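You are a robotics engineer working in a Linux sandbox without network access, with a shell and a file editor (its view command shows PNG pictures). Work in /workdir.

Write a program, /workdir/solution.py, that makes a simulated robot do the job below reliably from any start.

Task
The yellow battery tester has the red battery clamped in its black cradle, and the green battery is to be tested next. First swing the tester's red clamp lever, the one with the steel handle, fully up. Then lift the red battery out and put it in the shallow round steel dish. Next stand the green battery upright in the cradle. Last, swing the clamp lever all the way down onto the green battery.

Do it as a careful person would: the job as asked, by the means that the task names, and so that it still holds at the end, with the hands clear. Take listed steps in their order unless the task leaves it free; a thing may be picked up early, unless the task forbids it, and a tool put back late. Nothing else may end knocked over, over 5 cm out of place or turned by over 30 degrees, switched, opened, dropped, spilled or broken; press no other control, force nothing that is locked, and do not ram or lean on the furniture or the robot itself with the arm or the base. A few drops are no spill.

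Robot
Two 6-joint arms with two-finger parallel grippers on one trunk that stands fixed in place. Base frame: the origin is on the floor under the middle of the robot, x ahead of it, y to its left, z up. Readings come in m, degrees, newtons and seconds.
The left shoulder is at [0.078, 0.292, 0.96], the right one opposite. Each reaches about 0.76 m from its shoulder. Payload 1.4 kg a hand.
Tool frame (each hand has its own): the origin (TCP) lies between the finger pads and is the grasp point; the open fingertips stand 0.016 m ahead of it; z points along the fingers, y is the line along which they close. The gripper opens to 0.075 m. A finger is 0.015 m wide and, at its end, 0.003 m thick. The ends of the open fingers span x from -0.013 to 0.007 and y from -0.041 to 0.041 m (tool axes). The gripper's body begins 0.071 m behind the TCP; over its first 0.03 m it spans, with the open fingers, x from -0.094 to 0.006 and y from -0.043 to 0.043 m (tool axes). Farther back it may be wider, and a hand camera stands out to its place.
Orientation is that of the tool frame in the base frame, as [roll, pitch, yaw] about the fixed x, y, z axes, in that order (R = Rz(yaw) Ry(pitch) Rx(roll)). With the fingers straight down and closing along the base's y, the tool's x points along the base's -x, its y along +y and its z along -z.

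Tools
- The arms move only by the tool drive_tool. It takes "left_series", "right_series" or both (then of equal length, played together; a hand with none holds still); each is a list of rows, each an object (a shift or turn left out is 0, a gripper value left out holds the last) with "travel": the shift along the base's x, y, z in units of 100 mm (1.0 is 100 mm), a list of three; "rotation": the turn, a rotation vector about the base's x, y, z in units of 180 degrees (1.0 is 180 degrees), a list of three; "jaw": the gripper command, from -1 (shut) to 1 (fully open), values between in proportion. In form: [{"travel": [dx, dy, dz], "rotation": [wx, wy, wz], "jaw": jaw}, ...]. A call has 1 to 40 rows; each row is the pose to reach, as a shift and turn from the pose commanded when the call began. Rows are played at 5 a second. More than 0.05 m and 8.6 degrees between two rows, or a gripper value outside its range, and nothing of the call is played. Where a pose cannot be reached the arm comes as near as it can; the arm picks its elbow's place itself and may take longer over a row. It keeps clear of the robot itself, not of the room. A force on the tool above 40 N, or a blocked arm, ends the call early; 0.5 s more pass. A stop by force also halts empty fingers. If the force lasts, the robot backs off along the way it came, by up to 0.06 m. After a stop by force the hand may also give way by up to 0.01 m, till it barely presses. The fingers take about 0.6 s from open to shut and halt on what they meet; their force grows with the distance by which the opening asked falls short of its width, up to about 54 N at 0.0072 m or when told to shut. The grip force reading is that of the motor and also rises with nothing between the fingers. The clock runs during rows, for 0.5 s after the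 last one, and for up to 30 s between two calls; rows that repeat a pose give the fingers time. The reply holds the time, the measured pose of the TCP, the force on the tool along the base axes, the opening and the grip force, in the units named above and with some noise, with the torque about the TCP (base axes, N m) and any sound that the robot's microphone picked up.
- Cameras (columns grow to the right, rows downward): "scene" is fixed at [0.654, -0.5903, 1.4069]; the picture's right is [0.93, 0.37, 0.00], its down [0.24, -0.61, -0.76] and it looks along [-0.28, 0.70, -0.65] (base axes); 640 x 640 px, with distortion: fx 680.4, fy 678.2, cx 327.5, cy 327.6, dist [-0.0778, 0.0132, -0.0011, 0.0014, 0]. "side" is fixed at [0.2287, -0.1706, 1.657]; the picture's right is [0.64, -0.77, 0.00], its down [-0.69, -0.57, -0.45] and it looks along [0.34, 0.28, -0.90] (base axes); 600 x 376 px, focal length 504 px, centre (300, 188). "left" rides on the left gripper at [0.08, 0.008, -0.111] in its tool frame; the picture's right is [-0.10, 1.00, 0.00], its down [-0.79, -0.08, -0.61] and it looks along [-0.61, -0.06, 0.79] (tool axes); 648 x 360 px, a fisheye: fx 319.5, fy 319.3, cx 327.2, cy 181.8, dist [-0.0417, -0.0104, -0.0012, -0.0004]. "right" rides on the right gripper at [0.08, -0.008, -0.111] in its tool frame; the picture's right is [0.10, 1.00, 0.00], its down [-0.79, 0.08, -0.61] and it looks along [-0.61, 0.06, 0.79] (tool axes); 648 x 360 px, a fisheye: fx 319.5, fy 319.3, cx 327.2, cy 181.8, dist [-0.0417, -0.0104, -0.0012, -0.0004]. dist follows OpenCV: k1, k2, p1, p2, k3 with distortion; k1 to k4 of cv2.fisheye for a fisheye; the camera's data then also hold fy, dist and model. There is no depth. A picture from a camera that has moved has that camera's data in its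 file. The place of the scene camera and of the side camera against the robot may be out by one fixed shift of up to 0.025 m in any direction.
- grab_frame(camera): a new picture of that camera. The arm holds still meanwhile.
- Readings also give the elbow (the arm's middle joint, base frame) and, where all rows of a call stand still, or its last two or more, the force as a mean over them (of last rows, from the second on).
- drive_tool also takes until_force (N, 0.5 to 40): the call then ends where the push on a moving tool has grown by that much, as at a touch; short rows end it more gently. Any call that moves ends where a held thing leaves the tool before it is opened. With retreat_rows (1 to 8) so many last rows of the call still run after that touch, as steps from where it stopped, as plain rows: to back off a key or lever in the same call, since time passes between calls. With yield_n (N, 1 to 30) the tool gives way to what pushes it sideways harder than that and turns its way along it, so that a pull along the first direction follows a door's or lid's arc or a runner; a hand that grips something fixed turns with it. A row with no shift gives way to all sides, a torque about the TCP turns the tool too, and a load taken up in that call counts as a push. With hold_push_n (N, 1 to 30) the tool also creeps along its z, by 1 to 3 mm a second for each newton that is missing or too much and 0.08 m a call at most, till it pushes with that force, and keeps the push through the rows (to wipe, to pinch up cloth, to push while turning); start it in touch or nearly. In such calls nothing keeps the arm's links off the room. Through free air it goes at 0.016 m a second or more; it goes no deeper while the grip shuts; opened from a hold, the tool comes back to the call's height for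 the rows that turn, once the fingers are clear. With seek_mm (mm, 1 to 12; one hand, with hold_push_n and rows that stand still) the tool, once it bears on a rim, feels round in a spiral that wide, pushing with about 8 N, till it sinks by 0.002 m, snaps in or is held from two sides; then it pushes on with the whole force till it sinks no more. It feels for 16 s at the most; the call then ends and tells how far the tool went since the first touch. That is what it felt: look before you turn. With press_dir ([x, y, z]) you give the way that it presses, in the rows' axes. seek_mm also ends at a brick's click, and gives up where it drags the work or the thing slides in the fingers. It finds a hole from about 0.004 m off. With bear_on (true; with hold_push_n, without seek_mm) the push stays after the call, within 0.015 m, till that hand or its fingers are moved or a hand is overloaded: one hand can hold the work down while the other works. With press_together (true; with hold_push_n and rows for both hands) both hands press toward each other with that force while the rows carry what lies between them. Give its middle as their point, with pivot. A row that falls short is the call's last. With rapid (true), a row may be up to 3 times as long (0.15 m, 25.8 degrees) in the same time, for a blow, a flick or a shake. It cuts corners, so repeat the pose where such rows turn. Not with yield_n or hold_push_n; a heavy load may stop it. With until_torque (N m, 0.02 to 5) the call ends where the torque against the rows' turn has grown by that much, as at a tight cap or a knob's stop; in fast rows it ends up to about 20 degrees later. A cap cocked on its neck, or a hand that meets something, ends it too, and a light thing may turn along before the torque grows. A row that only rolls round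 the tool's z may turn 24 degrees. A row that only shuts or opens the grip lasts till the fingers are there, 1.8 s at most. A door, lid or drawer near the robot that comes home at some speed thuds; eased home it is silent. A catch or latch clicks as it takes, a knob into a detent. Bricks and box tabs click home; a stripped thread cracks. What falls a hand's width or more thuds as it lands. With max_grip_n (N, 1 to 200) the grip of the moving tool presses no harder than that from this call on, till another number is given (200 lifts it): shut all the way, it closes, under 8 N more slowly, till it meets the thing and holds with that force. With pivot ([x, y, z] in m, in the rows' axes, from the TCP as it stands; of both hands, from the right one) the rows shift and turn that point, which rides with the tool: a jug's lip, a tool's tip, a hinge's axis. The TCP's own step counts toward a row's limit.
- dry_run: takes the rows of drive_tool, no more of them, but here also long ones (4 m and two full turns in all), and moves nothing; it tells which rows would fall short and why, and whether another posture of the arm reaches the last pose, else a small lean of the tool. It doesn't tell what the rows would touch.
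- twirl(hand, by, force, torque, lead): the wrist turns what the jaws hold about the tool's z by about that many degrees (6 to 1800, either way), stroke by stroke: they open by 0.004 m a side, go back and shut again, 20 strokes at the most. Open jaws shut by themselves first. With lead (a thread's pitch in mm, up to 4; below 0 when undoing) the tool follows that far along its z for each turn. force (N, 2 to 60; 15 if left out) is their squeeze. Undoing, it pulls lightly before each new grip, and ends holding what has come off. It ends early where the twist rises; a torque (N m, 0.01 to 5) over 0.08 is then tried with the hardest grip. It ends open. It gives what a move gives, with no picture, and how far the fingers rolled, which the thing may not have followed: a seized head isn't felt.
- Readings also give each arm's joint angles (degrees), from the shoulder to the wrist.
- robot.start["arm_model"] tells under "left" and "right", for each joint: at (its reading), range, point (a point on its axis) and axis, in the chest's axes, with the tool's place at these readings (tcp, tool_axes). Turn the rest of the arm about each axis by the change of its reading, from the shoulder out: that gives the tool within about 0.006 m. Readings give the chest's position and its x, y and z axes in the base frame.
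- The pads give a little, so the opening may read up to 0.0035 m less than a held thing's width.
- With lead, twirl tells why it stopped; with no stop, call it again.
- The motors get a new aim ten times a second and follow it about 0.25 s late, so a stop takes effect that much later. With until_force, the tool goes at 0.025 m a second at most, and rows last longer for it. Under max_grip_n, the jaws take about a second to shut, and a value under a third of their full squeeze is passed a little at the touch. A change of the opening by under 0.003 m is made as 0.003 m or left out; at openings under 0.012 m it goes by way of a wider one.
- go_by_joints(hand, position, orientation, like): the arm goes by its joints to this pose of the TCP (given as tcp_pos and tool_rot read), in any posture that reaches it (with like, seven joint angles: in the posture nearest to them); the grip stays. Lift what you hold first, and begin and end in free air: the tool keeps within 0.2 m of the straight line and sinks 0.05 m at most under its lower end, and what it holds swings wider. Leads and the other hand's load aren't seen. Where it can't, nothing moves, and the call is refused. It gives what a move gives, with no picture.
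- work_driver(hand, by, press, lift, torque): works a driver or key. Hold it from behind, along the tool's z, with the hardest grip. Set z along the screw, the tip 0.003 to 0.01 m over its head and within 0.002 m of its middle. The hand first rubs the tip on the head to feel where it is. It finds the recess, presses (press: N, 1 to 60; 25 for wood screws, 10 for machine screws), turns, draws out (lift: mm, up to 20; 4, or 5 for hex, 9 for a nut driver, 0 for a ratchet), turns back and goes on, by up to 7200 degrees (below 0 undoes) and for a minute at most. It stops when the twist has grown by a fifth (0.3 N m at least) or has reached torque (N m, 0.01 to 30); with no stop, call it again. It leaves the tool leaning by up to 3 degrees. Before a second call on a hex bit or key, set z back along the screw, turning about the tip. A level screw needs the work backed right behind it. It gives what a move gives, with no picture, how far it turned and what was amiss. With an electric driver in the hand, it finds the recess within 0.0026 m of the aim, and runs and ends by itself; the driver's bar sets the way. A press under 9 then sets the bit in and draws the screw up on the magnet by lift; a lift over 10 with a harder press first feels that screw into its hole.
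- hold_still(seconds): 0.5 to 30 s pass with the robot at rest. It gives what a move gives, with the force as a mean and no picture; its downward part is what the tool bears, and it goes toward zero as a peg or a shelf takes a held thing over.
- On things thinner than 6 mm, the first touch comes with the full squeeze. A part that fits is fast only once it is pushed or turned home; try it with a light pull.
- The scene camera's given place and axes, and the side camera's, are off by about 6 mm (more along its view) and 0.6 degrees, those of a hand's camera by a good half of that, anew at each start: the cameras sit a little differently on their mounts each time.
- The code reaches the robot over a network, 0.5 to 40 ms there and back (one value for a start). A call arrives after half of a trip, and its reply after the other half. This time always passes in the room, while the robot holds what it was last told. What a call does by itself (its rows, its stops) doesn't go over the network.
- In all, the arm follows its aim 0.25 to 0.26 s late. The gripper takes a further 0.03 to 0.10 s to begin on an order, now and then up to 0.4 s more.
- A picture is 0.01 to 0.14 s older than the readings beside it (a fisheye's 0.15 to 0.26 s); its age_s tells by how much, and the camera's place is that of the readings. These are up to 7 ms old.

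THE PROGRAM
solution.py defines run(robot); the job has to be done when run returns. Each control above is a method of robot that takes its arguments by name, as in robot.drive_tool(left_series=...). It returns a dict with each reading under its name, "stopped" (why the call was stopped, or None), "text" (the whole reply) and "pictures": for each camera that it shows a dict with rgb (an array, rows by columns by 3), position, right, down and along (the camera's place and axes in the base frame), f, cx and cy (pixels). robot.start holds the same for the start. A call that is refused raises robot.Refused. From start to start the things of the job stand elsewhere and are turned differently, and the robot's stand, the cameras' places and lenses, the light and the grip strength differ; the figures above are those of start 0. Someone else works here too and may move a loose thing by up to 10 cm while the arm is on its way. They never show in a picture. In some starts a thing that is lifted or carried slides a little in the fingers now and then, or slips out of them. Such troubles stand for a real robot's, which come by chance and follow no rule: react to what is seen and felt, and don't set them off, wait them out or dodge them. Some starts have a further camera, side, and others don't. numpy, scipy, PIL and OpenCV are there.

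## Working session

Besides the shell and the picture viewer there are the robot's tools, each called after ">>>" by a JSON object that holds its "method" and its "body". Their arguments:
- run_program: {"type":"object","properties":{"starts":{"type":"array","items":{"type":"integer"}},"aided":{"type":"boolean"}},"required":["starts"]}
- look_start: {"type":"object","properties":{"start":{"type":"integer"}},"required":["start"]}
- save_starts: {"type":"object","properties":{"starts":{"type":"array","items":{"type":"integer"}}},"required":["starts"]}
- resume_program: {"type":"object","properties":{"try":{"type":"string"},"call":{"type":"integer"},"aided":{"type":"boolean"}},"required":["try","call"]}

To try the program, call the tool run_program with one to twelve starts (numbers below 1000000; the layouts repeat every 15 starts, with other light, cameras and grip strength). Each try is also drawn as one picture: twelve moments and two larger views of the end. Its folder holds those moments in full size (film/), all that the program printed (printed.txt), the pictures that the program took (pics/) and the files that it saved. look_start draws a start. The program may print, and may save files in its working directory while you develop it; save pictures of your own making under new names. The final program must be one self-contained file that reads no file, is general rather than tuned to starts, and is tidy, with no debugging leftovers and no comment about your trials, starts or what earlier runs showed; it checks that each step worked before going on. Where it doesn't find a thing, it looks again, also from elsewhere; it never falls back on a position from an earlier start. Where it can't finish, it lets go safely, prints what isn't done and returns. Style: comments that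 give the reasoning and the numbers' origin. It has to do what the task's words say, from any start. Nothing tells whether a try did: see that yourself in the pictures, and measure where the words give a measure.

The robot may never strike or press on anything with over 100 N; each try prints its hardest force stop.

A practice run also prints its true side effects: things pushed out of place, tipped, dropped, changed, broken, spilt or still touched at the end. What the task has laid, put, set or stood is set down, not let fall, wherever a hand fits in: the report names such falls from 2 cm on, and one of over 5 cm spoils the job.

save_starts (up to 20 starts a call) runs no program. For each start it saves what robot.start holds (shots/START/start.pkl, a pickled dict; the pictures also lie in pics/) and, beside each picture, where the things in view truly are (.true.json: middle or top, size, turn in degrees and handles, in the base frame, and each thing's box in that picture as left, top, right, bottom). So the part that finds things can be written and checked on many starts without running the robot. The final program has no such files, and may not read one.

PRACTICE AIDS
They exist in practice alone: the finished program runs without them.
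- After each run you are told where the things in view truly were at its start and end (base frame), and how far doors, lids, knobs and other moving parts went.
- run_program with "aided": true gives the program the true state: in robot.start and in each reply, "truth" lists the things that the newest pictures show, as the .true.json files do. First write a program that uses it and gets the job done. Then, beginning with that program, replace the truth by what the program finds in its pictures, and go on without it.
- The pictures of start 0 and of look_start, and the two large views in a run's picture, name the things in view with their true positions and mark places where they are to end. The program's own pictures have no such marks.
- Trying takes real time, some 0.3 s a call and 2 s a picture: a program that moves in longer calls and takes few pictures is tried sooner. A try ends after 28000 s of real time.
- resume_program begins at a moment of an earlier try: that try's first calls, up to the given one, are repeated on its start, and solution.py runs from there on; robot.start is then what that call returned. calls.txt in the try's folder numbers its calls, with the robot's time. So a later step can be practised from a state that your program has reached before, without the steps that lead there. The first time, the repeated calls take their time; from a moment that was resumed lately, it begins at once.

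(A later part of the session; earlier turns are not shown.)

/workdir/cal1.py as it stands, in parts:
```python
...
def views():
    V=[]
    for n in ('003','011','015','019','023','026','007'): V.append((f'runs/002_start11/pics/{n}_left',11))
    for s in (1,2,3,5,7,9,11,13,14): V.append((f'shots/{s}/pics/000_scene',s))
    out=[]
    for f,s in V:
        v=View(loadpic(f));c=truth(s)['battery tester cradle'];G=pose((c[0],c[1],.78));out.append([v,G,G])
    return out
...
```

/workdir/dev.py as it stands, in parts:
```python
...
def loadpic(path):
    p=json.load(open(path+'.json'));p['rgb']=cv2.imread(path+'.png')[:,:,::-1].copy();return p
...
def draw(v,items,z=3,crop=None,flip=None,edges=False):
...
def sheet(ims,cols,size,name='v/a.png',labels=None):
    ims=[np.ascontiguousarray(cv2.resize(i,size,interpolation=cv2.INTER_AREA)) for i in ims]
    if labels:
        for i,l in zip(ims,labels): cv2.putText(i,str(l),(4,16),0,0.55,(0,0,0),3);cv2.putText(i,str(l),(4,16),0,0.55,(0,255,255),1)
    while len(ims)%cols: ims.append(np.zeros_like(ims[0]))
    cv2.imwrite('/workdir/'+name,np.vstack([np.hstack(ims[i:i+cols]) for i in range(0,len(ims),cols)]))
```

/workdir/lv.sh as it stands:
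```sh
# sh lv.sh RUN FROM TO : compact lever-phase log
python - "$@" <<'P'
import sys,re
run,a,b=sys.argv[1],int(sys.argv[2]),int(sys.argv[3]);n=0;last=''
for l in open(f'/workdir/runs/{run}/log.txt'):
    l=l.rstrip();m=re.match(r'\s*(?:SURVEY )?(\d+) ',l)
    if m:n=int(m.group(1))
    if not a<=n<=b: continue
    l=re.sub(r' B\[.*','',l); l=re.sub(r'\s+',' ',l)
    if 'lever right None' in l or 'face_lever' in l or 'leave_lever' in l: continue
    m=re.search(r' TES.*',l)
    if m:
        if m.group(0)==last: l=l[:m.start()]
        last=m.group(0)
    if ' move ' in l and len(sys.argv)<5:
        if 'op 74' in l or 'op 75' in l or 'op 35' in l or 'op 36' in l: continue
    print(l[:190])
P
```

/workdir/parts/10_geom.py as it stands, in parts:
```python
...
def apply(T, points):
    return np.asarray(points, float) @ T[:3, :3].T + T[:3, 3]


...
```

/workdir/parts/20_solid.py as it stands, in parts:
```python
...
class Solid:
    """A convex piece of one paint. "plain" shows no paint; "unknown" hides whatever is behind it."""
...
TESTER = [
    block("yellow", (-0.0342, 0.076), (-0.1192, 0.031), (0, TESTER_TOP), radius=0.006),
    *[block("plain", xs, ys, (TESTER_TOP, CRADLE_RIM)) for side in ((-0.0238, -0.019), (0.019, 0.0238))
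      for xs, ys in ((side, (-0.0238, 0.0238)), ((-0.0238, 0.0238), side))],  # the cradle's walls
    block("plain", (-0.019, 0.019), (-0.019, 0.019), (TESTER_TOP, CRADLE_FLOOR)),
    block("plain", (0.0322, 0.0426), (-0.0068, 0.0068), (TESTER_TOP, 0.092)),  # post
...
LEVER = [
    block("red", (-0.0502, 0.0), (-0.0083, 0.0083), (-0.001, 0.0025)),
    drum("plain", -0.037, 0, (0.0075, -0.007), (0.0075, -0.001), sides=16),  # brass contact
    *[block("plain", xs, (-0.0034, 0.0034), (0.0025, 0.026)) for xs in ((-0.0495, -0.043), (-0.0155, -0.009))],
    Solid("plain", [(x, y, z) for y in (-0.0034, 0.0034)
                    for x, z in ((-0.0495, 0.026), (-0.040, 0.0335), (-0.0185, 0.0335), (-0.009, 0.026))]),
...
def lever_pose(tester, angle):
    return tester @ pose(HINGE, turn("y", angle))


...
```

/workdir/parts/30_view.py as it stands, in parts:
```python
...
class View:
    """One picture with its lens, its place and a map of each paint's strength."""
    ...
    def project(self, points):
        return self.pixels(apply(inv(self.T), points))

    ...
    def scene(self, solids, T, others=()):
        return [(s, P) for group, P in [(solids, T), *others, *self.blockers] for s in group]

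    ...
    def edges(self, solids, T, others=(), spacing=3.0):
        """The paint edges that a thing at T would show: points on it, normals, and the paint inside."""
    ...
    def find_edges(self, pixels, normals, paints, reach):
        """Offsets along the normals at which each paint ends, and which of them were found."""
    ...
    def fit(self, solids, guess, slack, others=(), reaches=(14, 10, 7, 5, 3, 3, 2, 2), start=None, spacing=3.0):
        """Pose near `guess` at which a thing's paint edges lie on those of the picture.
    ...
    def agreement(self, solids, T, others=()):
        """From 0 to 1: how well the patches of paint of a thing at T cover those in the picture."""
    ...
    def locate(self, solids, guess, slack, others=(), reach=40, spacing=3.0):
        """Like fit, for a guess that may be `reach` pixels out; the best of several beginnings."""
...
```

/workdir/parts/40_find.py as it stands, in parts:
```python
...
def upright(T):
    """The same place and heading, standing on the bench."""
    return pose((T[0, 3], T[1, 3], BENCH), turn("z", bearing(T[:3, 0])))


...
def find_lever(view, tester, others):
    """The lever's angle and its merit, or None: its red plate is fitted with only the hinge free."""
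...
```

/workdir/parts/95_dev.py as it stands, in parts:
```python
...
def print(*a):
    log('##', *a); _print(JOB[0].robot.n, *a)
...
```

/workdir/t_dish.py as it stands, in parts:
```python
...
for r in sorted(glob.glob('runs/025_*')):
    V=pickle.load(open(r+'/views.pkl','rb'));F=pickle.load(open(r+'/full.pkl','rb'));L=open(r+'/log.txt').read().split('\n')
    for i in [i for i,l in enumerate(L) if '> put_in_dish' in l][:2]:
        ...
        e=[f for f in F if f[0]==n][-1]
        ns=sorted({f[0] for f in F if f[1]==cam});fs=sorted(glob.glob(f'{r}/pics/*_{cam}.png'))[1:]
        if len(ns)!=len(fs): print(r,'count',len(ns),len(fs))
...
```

```bash
cd /workdir; sh lv.sh 026_start44 196 240 a | cut -c1-230
```

```text
 197 t507 l move [-345.8 355.1 248.2] err [-1.5 -2.6 -1.8] [-0.5 0.4 -0.2] F [-2. -1. -2.] My 0.03 op 56.8 str
 198 scene loc tester sh 0.99 n 267 d [0. 0. 0.] [-0. 0. 0.] LEV 98.8
 198 lever scene [98.75, 0.94] LEV 98.8
 198 scene loc red sh 0.00 n 0 d [0. 0. 0.] [0. 0. 0.]
 find_cells scene red [(array([ -82.7, -229.4, 14.8]), np.float64(-0.03), np.float64(0.68))]
 198 scene loc red sh 1.00 n 88 d [-0.1 0.9 -1.2] [-0.8 -0.2 -0.1]
 198 scene loc green sh 0.00 n 0 d [0. 0. 0.] [0. 0. 0.]
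 find_cells scene green [(array([-140.6, 106.8, 14.5]), np.float64(0.0), np.float64(0.9))]
 198 scene loc green sh 1.00 n 60 d [5.8 6.9 7.6] [-0.2 0.1 -0.6]
 198 dish scene [ -85.6 -228.2 0. ] 0.65
SURVEY 198 tester [594.2 62.2 780. ] -0.0 lev 98.8 {'red': (array([ -82.1, -234.2, 21.5]), 92), 'green': (array([-140.6, 103.5, 16.5]), 90)} dish [ -85.6 -228.2 0. ] cpu 101
 TESTER off home [-1.6 2.7] -0.0
## Step: stand the green battery in the cradle
 > find_plus ['green']
 200 t522 l move [-168.5 76.2 95.8] err [-2.8 -1.6 -1.8] [-0.3 0.2 0.3] F [-0. -1. 1.] My 0.03 op 74.6 str
 201 left loc tester sh 0.98 n 205 d [4.8 2.1 2.3] [-4.4 -3.5 2.5] LEV 98.8 TES [0.619, 0.02, 0.826] -90.0 t0
 201 left loc green sh 0.98 n 118 d [-1.5 1. -1. ] [-2.5 0.8 -2. ]
 grip chosen left ((-32, 0),) cpu 104
 202 t532 l move [-128.4 144.3 68.9] err [-0.7 2.7 -1.1] [ 0.3 -0.2 -0.1] F [-6. -2. 0.] My -0.01 op 74.6 str
 203 left loc tester sh 0.97 n 194 d [-9.9 -0.9 -3.6] [ 0.5 -1.5 -2.9] LEV 98.8
 203 left loc green sh 0.99 n 144 d [0.5 2. 2.1] [ 2.4 -0.8 1.6]
 > pick ['green']
 204 t534 l move [-134.1 129. 43.7] err [-0.6 -0. -3.3] [-0. 0.2 0.2] F [-0. 0. 0.] My 0.00 op 48.5 str
 205 t535 l move [-131.9 128.9 47.6] err [ 1.6 -0.1 0.6] [ 0. -0.3 -0.1] F [-0. -0. -2.] My -0.06 op 48.5 str
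 206 left loc tester sh 0.98 n 202 d [-0.7 -3.1 1.5] [-0.1 0.2 -0.5] LEV 98.8
 206 left loc green sh 0.98 n 166 d [-0.3 -0.8 -1.8] [ 0.9 -0.3 0.4]
 207 t537 l move [-140. 115.4 19.1] err [-0.7 2.2 -0.7] [ 0.2 0.1 -0.2] F [1. 1. 2.] My -0.12 op 48.5 str
 208 t538 l move [-138.9 112. 22. ] err [ 0.4 -1.2 2.2] [-0.2 -0.1 0.4] F [4. 2. 0.] My 0.06 op 48.5 str
 209 t539 l move [-140. 114.1 21.7] err [-0.7 0.9 1.9] [-0.2 0. 0.1] F [-4. -0. 1.] My -0.06 op 48.5 str
 210 t540 l move [-138.3 112.1 19.9] err [ 1. -1.1 0.1] [-0.1 -0. 0.2] F [-3. 0. 2.] My 0.01 op 48.5 str
 211 left loc tester sh 0.99 n 161 d [-0.7 -0.1 -0. ] [-0.8 0.2 -0.2] LEV 98.8
 211 left loc green sh 0.98 n 162 d [ 0.2 -0.3 1.5] [ 1.4 -0.5 -0.1]
 212 t541 l move [-138.1 112.4 20.2] err [ 0.9 -0.5 -1.4] [-0.1 0.1 -0.1] F [-5. -1. 1.] My -0.04 op 48.5 str
 213 grip 30.7 F 58.8
 214 t545 l move [-137.8 112.7 45. ] err [ 0.2 0.6 -2.1] [ 0.2 -0.3 -0. ] F [ 0. 0. -2.] My -0.04 op 30.7 str
 215 left loc tester sh 0.98 n 231 d [0.9 2.3 1. ] [0.4 0. 0.2] LEV 98.8
 215 left loc green sh 1.00 n 84 d [0.6 1.6 0. ] [ 0.2 -0.1 0.1]
 held [2.9 0. 6.3] axis [-0.824, 0.004, -0.567] foot [-150. 78.2 38.3] lean 87.7
 > put_in_cradle []
 217 t555 l move [-4.7 1.3 90.5] err [-1.3 0.8 -1.6] [0.3 0.5 0.3] F [0. 1. 1.] My 0.17 op 30.7 str
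 218 left loc tester sh 0.98 n 252 d [ 39.2 -13.1 18.8] [-2. -2.8 -8.3] LEV 99.4 TES [0.645, 0.013, 0.826] -102.0 t0
## Trouble: the left camera doesn't see the tester where it was
 > withdraw []
 > put_aside []
 219 t560 l move [-90.6 29.8 71.6] err [1. 1. 1.5] [-0.2 -0.6 -0.1] F [-0. -1. 0.] My -0.01 op 30.7 str
 220 left loc tester sh 0.93 n 99 d [40.3 -5.7 23.7] [-1.4 -2.2 -7.6] LEV 99.4
 220 left loc green sh 1.00 n 83 d [ 1. -0.6 0.3] [0.6 1.4 0. ]
 held [ 2.1 -0.3 7. ] axis [-0.838, 0.0, -0.545] foot [-129.8 16. 18.8] lean 3.5
 221 t563 l move [-91.7 29.6 49.8] err [0.9 0.1 0.1] [-0.1 -0.3 0.3] F [-4. 1. 0.] My 0.03 op 30.7 str
 > lower [0.015]
 222 t564 l move [-92.4 29.5 46. ] err [ 0.2 -0. 0.2] [-0. -0.1 0.2] F [-1. 0. -0.] My 0.04 op 30.7 str [-0.1 0. 0. 0. -0.2 -0.2]
 223 t566 l move [-92.2 29.1 41.2] err [ 0.4 -0.4 -0.8] [-0. 0. -0.3] F [-0. 0. 1.] My 0.05 op 30.7 str [-0.1 0. 0. -0. -0.2 -0.2]
 224 t567 l move [-93.1 29.4 36.5] err [-0.5 -0.1 -0.7] [-0.1 0.3 -0.2] F [0. 0. 0.] My 0.05 op 30.7 str [-0.1 0. 0.2 -0.4 0.1 -0.1]
 225 t568 l move [-91.6 29.2 34. ] err [ 1. -0.3 1.5] [-0.1 -0.1 -0.2] F [1. 1. 1.] My 0.08 op 30.7 str [ 0. 0.1 0.5 -0.7 0.3 -0.1]
 226 t569 l move [-90.4 28.2 33.4] err [ 2.2 -1.3 3.4] [-0.2 -1.1 -0. ] F [1. 0. 2.] My 0.11 op 30.7 str [ 0. 0.2 0.5 -0.4 0.3 -0. ]
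 227 t571 l move [-89.8 29.1 33.3] err [ 2.8 -0.4 3.9] [-0.3 -1. 0.1] F [-2. 1. 3.] My 0.02 op 30.7 str [ 0. 0.3 0.4 0.6 0.2 -0. ]
 228 t572 l move [-90.3 28.2 33.2] err [ 2.3 -1.3 3.9] [-0.3 -0.9 -0.1] F [-3. 1. 1.] My -0.03 op 30.7 str [-0. 0.4 0.4 1.3 0.2 -0. ]
 > let_go []
 229 t573 l move [-90.3 28. 33.2] err [-0. -0.2 -0. ] [-0. -0. -0.] F [-4. 1. 2.] My -0.07 op 30.7 str
 231 t577 l move [-130.1 46.9 56.7] err [-1.7 0.4 -2.9] [ 0.2 0.3 -0.1] F [ 4. -1. -2.] My -0.02 op 56.8 str
 233 t588 l move [-344.6 357.1 250.9] err [-0.3 -0.6 0.9] [-0.4 0.1 -0.2] F [-3. -3. -2.] My -0.06 op 56.8 str
 234 scene loc tester sh 0.99 n 271 d [35.7 -4. 0. ] [ -0. 0. -11.4] LEV 99.4
 234 lever scene [99.74, 0.93] LEV 99.4
 234 scene loc red sh 0.00 n 0 d [0. 0. 0.] [0. 0. 0.]
 find_cells scene red [(array([ -71.5, -244.2, 14.6]), np.float64(-0.04), np.float64(0.67))]
 234 scene loc red sh 0.97 n 85 d [-0.1 0.8 -1.1] [-0.8 -0.2 -0.1]
 235 t598 l move [-294.4 86.9 238.9] err [-1.5 1.6 -1.1] [0.3 0.1 0.1] F [-4. 0. -3.] My -0.02 op 74.6 str
 236 left loc tester sh 0.78 n 96 d [ -4.7 44.2 -28.2] [ 4.5 -1.7 4.8] LEV 99.4
 237 t603 l move [-443.1 279.4 250. ] err [ 0.8 -0.3 -0. ] [ 0. 0.1 -0.1] F [-2. -3. -2.] My 0.01 op 74.6 str
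 237 left loc red sh 0.00 n 0 d [0. 0. 0.] [0. 0. 0.]
 find_cells left red [(array([-104.5, -170.1, 11.7]), np.float64(0.27), np.float64(0.59))]
 237 left loc red sh 0.00 n 0 d [0. 0. 0.] [0. 0. 0.]
 237 scene loc green sh 0.00 n 0 d [0. 0. 0.] [0. 0. 0.]
 find_cells scene green [(array([-86.7, 31. , 29.9]), np.float64(1.0), np.float64(1.05))]
 237 scene loc green sh 0.00 n 0 d [0. 0. 0.] [0. 0. 0.]
 237 dish scene [ -74.6 -243.7 0. ] 0.65
SURVEY 237 tester [629.8 58.1 780. ] -11.4 lev 99.7 {'red': (array([ -69.9, -249.1, 21.9]), 93), 'green': (array([-86.9, 31.8, 29.2]), 1)} dish [ -74.6 -243.7 0. ] cpu 112
 TESTER off home [0. 0.] 0.0
## Step: stand the green battery in the cradle
 grip chosen left ((45, np.float64(-21.49794286550522)),) cpu 113
 238 t613 l move [-129.8 40.2 83.3] err [-0.9 1.2 -1.4] [-0. 0.2 0.1] F [0. 1. 1.] My 0.08 op 74.6 str
 239 left loc tester sh 0.66 n 82 d [-10.3 -8. -9.7] [ 1.2 -0.9 2.6] LEV 99.4 TES [0.645, 0.013, 0.826] -102.0 t0
 239 left loc green sh 0.92 n 143 d [-20.1 -4.3 3.2] [-0.9 -1.4 0. ]
 > pick ['green']
 240 t616 l move [-126.4 26.8 66.1] err [ 0.1 -0.6 -0.5] [ 0.3 0.1 -0.2] F [0. 0. 2.] My 0.06 op 64.7 str
```

View /workdir/runs/026_start44/film.png

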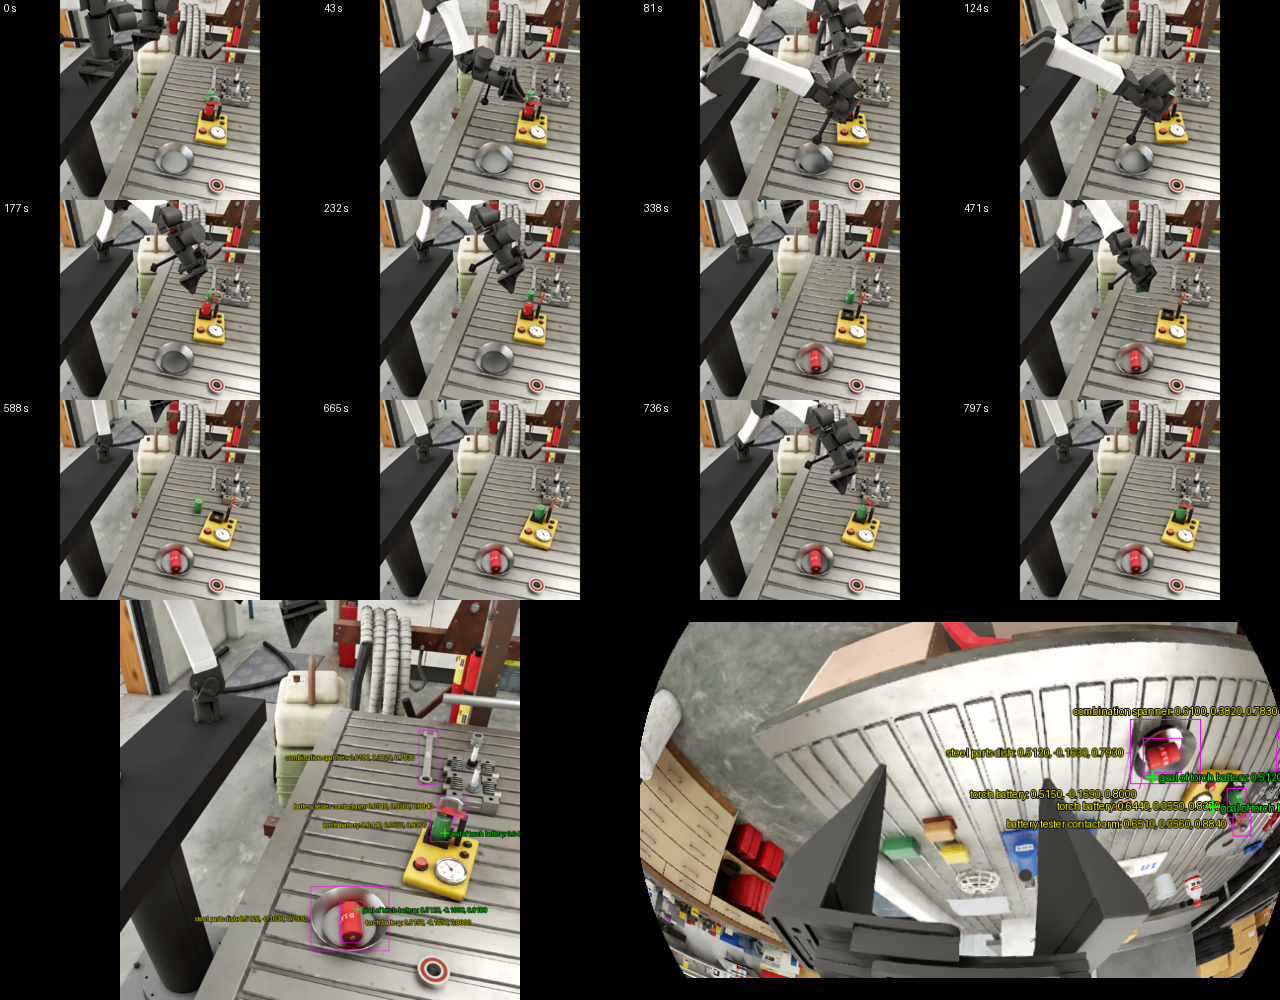

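```bash
cd /workdir; grep -n "##" runs/026_start45/log.txt | head -12; grep -E "lever (scene|left|right)" runs/026_start45/log.txt | cut -c1-70 | sed -n 1,22p; sh lv.sh 026_start43 150 168 a | cut -c1-200; python - <<'P'
import glob,cv2,numpy as np
fs=sorted(glob.glob('runs/026_start45/pics/*scene.png'))
a=cv2.imread(fs[-1]);b=cv2.imread(fs[4]);c=cv2.imread(sorted(glob.glob('runs/026_start45/pics/*left.png'))[-1])[::-1,::-1]
cv2.imwrite('v/a.png',np.hstack([b,a,cv2.resize(c,(1152,640))]))
P
```

```text
12:## Step: swing the lever up
87:## Step: swing the lever up
179:## Step: put the red battery in the dish
227:## Step: stand the green battery in the cradle
256:## Trouble: laid down
269:## Trouble: the left arm can't reach there
270:## Trouble: the right arm can't reach there
271:## Trouble: the left arm can't reach there
272:## Trouble: the right arm can't reach there
273:## Trouble: the lever isn't to be seen
285:## Trouble: the left arm can't reach there
286:## Trouble: the right arm can't reach there
     3 lever scene [0.55, 0.81]  LEV 1.2 B[0.6, 0.074, 0.837] t0 B[0.6
     7 lever left [1.78, 0.83]  LEV 1.2 TES [0.621, 0.03, 0.826] -90.0
     9 lever left [1.66, 1.0]  LEV 1.2 TES [0.621, 0.03, 0.826] -90.0 
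     22 lever left [1.71, 0.8]  LEV 1.1 TES [0.623, 0.034, 0.826] -81.
     56 lever scene [16.31, 0.94]  LEV 16.2 B[0.587, 0.075, 0.837] t0 
     59 lever left [15.82, 1.0]  LEV 16.2 TES [0.618, 0.037, 0.826] -7
     72 lever left [43.26, 0.91]  LEV 43.7 TES [0.626, 0.032, 0.826] -
     85 lever left [72.14, 0.93]  LEV 72.5 TES [0.627, 0.031, 0.826] -
     98 lever left [96.97, 0.93]  LEV 95.8 TES [0.626, 0.029, 0.826] -
     111 lever left [97.95, 0.92]  LEV 99.9 TES [0.622, 0.029, 0.826] 
     113 lever scene [98.39, 0.91]  LEV 99.9 B[0.601, 0.073, 0.837] t0
     140 lever scene [98.36, 0.89]  LEV 100.0 B[0.526, -0.181, 0.814] 
     161 lever scene None  LEV 100.0 B[0.526, -0.181, 0.814] t0 B[0.50
     164 lever left None  LEV 100.0 B[0.526, -0.181, 0.814] t0 B[0.501
     167 lever right None  LEV 100.0 B[0.526, -0.181, 0.814] t0 B[0.50
     168 lever scene None  LEV 100.0 B[0.526, -0.181, 0.814] t0 B[0.50
     171 lever left None  LEV 100.0 B[0.526, -0.181, 0.814] t0 B[0.501
     174 lever right None  LEV 100.0 B[0.526, -0.181, 0.814] t0 B[0.50
     175 lever scene None  LEV 100.0 B[0.526, -0.181, 0.814] t0 B[0.50
     178 lever left None  LEV 100.0 B[0.526, -0.181, 0.814] t0 B[0.501
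     181 lever right None  LEV 100.0 B[0.526, -0.181, 0.814] t0 B[0.50
     182 lever scene None  LEV 100.0 B[0.526, -0.181, 0.814] t0 B[0.50
 151 t338 l move [-113. -20.4 94. ] err [0.1 0.5 1.4] [ 0. 0.1 -0. ] F [-0. 0. -2.] My -0.01 op 57.1 str
## Trouble: laid down
 > withdraw []
 153 t350 l move [-333.2 300.5 253. ] err [-0.4 -0.5 3. ] [ 0.5 -0.2 -0.1] F [ 1. -1. -2.] My -0.04 op 57.1 str
 154 scene loc tester sh 0.98 n 253 d [-0. 0. -0.1] [-0. 0. 0.] LEV 98.6
 154 lever scene None LEV 98.6
 155 t357 l move [-223.2 79.5 237.9] err [ 1.2 -0.7 -2.1] [-0.1 0.4 -0.1] F [-4. 2. -3.] My -0.01 op 75.0 str
 156 left loc tester sh 0.99 n 143 d [ -2.5 -4.3 -11.8] [-0.3 0.7 -0.8] LEV 98.6 TES [0.606, 0.076, 0.826] -90.0 t0
 157 t363 l move [-332.4 301.1 248.9] err [ 0.3 0.1 -1.1] [-0.2 0.4 0.1] F [-2. -3. -3.] My 0.03 op 75.0 str
 157 lever left [96.65, 1.0] LEV 98.6
 157 scene loc red sh 0.00 n 0 d [0. 0. 0.] [-0. -0. -0.]
 find_cells scene red [(array([ -81.9, -228. , 29.3]), np.float64(1.0), np.float64(0.8))]
 157 scene loc red sh 1.00 n 69 d [-0.4 0.3 -0.4] [ 0.4 0.4 -0. ]
 157 scene loc green sh 0.00 n 0 d [0. 0. 0.] [0. 0. 0.]
 find_cells scene green [(array([-101.2, -33.8, 14.9]), np.float64(-0.02), np.float64(0.89))]
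 157 scene loc green sh 0.00 n 0 d [0. 0. 0.] [0. 0. 0.]
 157 dish scene [ -73.8 -233. 0. ] 0.71
SURVEY 157 tester [585. 121.6 780. ] 0.4 lev 96.6 {'red': (array([ -79.9, -229.7, 33.5]), 1), 'green': (array([-100.1, -35.2, 17. ]), 91)} dish [ -73.8 -233. 0. ] cpu 36
 TESTER off home [-14.4 9.2] 0.1
## Step: stand the green battery in the cradle
 > find_plus ['green']
 159 t381 r move [-97.1 -89.1 88.3] err [-0.8 0.6 2.2] [-0.2 0. -0.2] F [ 1. -0. 2.] My 0.04 op 74.8 str
 160 right loc tester sh 0.98 n 226 d [-0.1 -2.2 -2.3] [-0.3 -0.6 0.1] LEV 98.6 TES [0.606, 0.076, 0.826] -90.0 t0
 160 right loc green sh 0.97 n 126 d [-0.8 2.1 -2.5] [0.3 0.4 0.4]
 grip chosen right ((45, 90),) cpu 44
 161 t393 r move [-129.7 -66.3 58.7] err [-1.1 -1.1 -2.3] [-0.4 0.1 0.1] F [ 2. 2. -2.] My 0.02 op 74.8 str
 162 right loc tester sh 0.87 n 151 d [2.2 4.1 3.4] [0.9 0.8 0.1] LEV 98.6
 162 right loc green sh 0.67 n 103 d [-0.8 -0.7 0.5] [0.4 0.5 0.6]
 > pick ['green']
 163 t395 r move [-114.5 -50.6 39.9] err [ 0.8 -0.6 -0.3] [ 0. -0.2 -0.1] F [-4. -3. 1.] My -0.04 op 74.8 str
 164 right loc tester sh 0.83 n 155 d [ 0.5 -1.8 -0.4] [ 0.1 -0.1 -0.2] LEV 98.6
 164 right loc green sh 0.62 n 113 d [0.8 0.6 0. ] [ 0.1 0.1 -0.6]
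 find_cells right green []
## Trouble: the green battery isn't where it was
 > withdraw []
 165 t399 r move [-134.6 -69.4 80.9] err [-1.8 1.4 -0.1] [0.3 0.3 0.1] F [ 2. 3. -1.] My -0.03 op 74.8 str
 167 t410 r move [-339.2 -539.8 249.9] err [ 0. -0.9 -0.1] [0.1 0.3 0.2] F [-1. 2. -2.] My -0.01 op 74.8 str
 168 scene loc tester sh 0.99 n 254 d [ 0. 0. -0.1] [-0. 0. -0.] LEV 98.6
 168 lever scene [97.55, 0.91] LEV 98.6
 168 scene loc red sh 0.00 n 0 d [0. 0. 0.] [0. 0. 0.]
 find_cells scene red [(array([ -82. , -227.9, 29.1]), np.float64(1.0), np.float64(0.8))]
 168 scene loc red sh 1.00 n 69 d [-0.3 0.2 -0.5] [ 0.2 0.3 -0. ]
 168 scene loc green sh 0.00 n 0 d [0. 0. 0.] [0. 0. 0.]
 find_cells scene green [(array([-101.1, -33.8, 14.9]), np.float64(-0.02), np.float64(0.9))]
 168 scene loc green sh 1.00 n 68 d [ 0.4 0.2 -0.6] [-0.2 -0.2 -0.3]
 168 dish scene [ -73.8 -231.5 0. ] 0.70
SURVEY 168 tester [585. 121.6 780. ] 0.4 lev 97.6 {'red': (array([ -79.9, -229.7, 33.6]), 2), 'green': (array([-100.3, -34.9, 16.5]), 90)} dish [ -73.8 -231.5 0. ] cpu 50
 TESTER off home [-14.3 9.2] 0.1
## Step: stand the green battery in the cradle
 > find_plus ['green']
```

View /workdir/v/a.png

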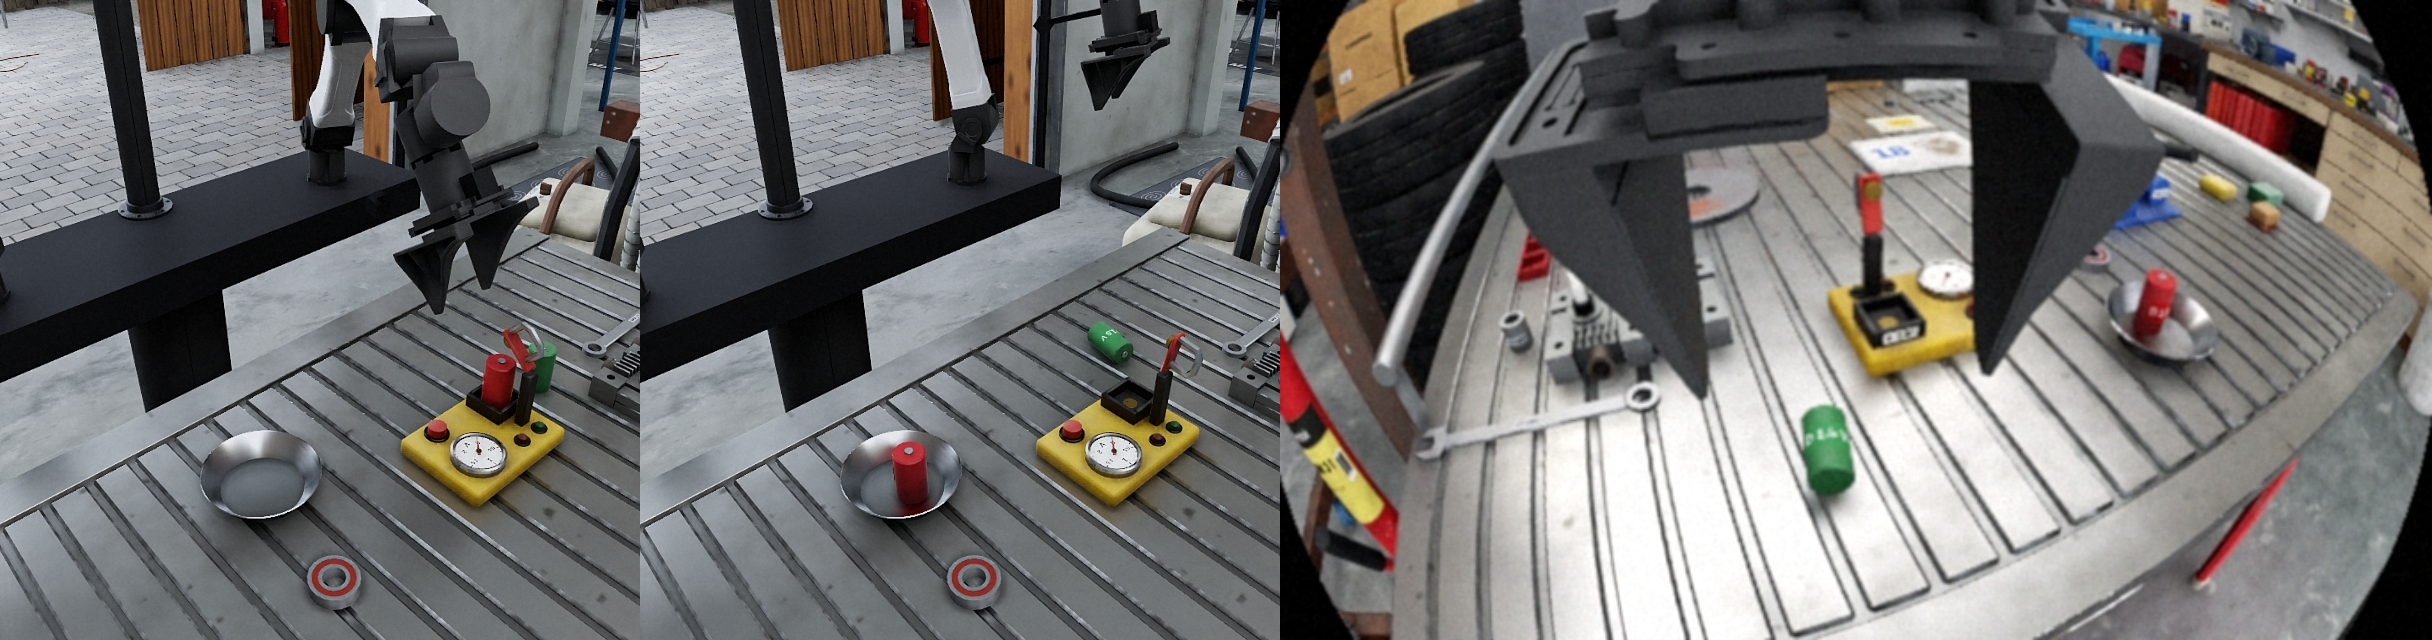

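```bash
cd /workdir; python - <<'P'
from dev import *
r='runs/026_start45'
V=pickle.load(open(r+'/views.pkl','rb'))
ns=sorted({v[0] for v in V if v[1]=='scene' and v[3]=='tester'});fs=sorted(glob.glob(r+'/pics/*scene.png'))
print(ns,[f[-13:-10] for f in fs])
ims=[]
for n,f in ((140,fs[11]),(161,fs[12]),(168,fs[13])):
    e=[v for v in V if v[0]==n and v[1]=='scene'][0]
    v=View(loadpic(f[:-4]),'scene');v.T=e[2];T=upright(e[4]);oth=[(TESTER,T)]
    print(n,f,find_lever(v,T,oth),[round(v.agreement(LEVER,lever_pose(T,a),oth),2) for a in range(0,110,6)])
    for a in (90,96,102): print(v.fit(LEVER,lever_pose(T,a),[0.0006]*3+[.3,30,.3],oth,(6,4,3,2,2),spacing=1.5)[1:])
    ims.append(draw(v,[(LEVER,lever_pose(T,99))],8,'auto',edges=True))
sheet(ims,3,(400,400))
P
```

```text
[3, 21, 56, 71, 84, 97, 110, 113, 140, 161, 168, 175, 182, 189, 196, 203, 210, 217, 224, 231, 238, 245, 252, 259, 266, 273] ['000', '005', '029', '072', '090', '105', '120', '135', '138', '154', '168', '191', '199', '207', '215', '223', '230', '237', '244', '251', '258', '265', '272', '279', '286', '293', '300', '307']
140 runs/026_start45/pics/191_scene.png (np.float64(98.49654075239079), 0.881578947368421) [np.float64(0.08), np.float64(0.08), np.float64(0.08), np.float64(0.08), np.float64(0.08), np.float64(0.08), np.float64(0.08), np.float64(0.08), np.float64(0.07), np.float64(0.07), np.float64(0.08), np.float64(0.08), np.float64(0.12), np.float64(0.19), np.float64(0.29), np.float64(0.43), np.float64(0.72), np.float64(0.52), np.float64(0.24)]
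(0.881578947368421, 67)
(0.881578947368421, 67)
(0.881578947368421, 67)
161 runs/026_start45/pics/199_scene.png (np.float64(98.49250631676456), 0.881578947368421) [np.float64(0.08), np.float64(0.08), np.float64(0.08), np.float64(0.08), np.float64(0.08), np.float64(0.08), np.float64(0.08), np.float64(0.08), np.float64(0.07), np.float64(0.07), np.float64(0.08), np.float64(0.08), np.float64(0.12), np.float64(0.19), np.float64(0.29), np.float64(0.42), np.float64(0.72), np.float64(0.52), np.float64(0.24)]
(0.881578947368421, 67)
(0.881578947368421, 67)
(0.881578947368421, 67)
168 runs/026_start45/pics/207_scene.png (np.float64(98.53980086171272), 0.881578947368421) [np.float64(0.08), np.float64(0.08), np.float64(0.08), np.float64(0.08), np.float64(0.08), np.float64(0.08), np.float64(0.08), np.float64(0.07), np.float64(0.07), np.float64(0.07), np.float64(0.07), np.float64(0.08), np.float64(0.12), np.float64(0.19), np.float64(0.29), np.float64(0.42), np.float64(0.72), np.float64(0.53), np.float64(0.24)]
(0.881578947368421, 67)
(0.881578947368421, 67)
(0.881578947368421, 67)
```

View /workdir/v/a.png

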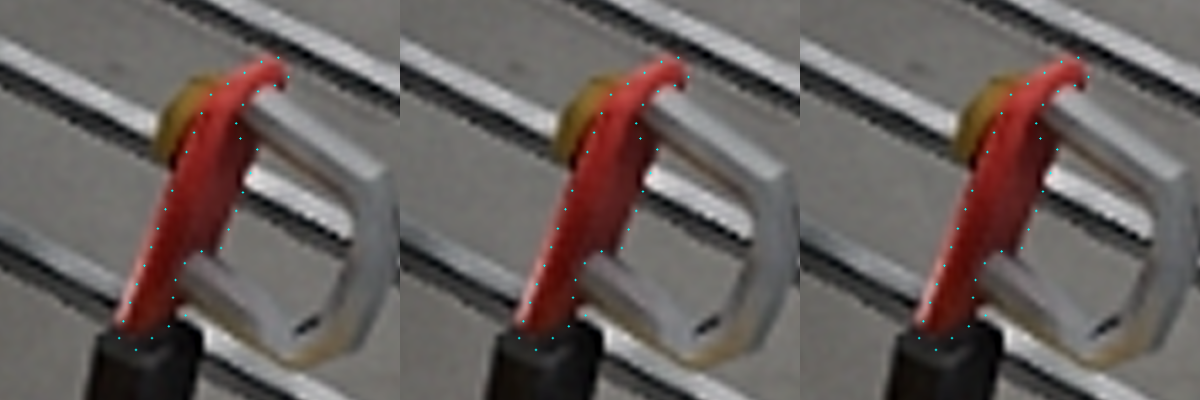

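```bash
cd /workdir; cat > ov3.py <<'P'
# python ov3.py RUN call[:which]... : overlays of stored hand-camera fits
from dev import *
def unp(th): return [([Solid(p,c) for p,c in so],T) for so,T in th]
r='runs/'+sys.argv[1];F=pickle.load(open(r+'/full.pkl','rb'));ims=[];lab=[]
for a in sys.argv[2:]:
    n,k=(list(map(int,a.split(':')))+[-1])[:2];e=[f for f in F if f[0]==n][k];cam=e[1]
    ns=sorted({f[0] for f in F if f[1]==cam and f[3][0][0][0][0]=='yellow'});fs=sorted(glob.glob(f'{r}/pics/*_{cam}.png'))[1:]
    if len(ns)!=len(fs): print('count',len(ns),len(fs))
    v=View(loadpic(fs[ns.index(n)][:-4]),cam);v.T=e[2];v.blockers=unp(e[8]);(so,g),=unp(e[3]);oth=unp(e[5])
    T,sh,c=v.locate(so,g,e[4],oth,*e[6],**e[7]);print(a,e[9][1:],(sh,c),v.agreement(so,T,oth))
    im=draw(v,[],2,flip=False);P,N,C=v.edges(so,T,oth);px=v.project(apply(T,P));off,fd=v.find_edges(px,N,C,2)
    for p,ok in zip(px,fd&(abs(off)<1.3)): cv2.circle(im,tuple(((p+.5)*2-.5).round().astype(int).tolist()),2,(255,255,0) if ok else (255,0,255),-1)
    ims.append(im[::-1,::-1]);lab.append(a)
sheet(ims,min(2,len(ims)),(972,540),labels=lab)
P
python ov3.py 026_start43 162 164
```

```text
162 (0.6688311688311688, 103) (0.6688311688311688, 103) 0.9024098444710306
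164 (0.6208791208791209, 113) (0.6208791208791209, 113) 0.8927591554336156
```

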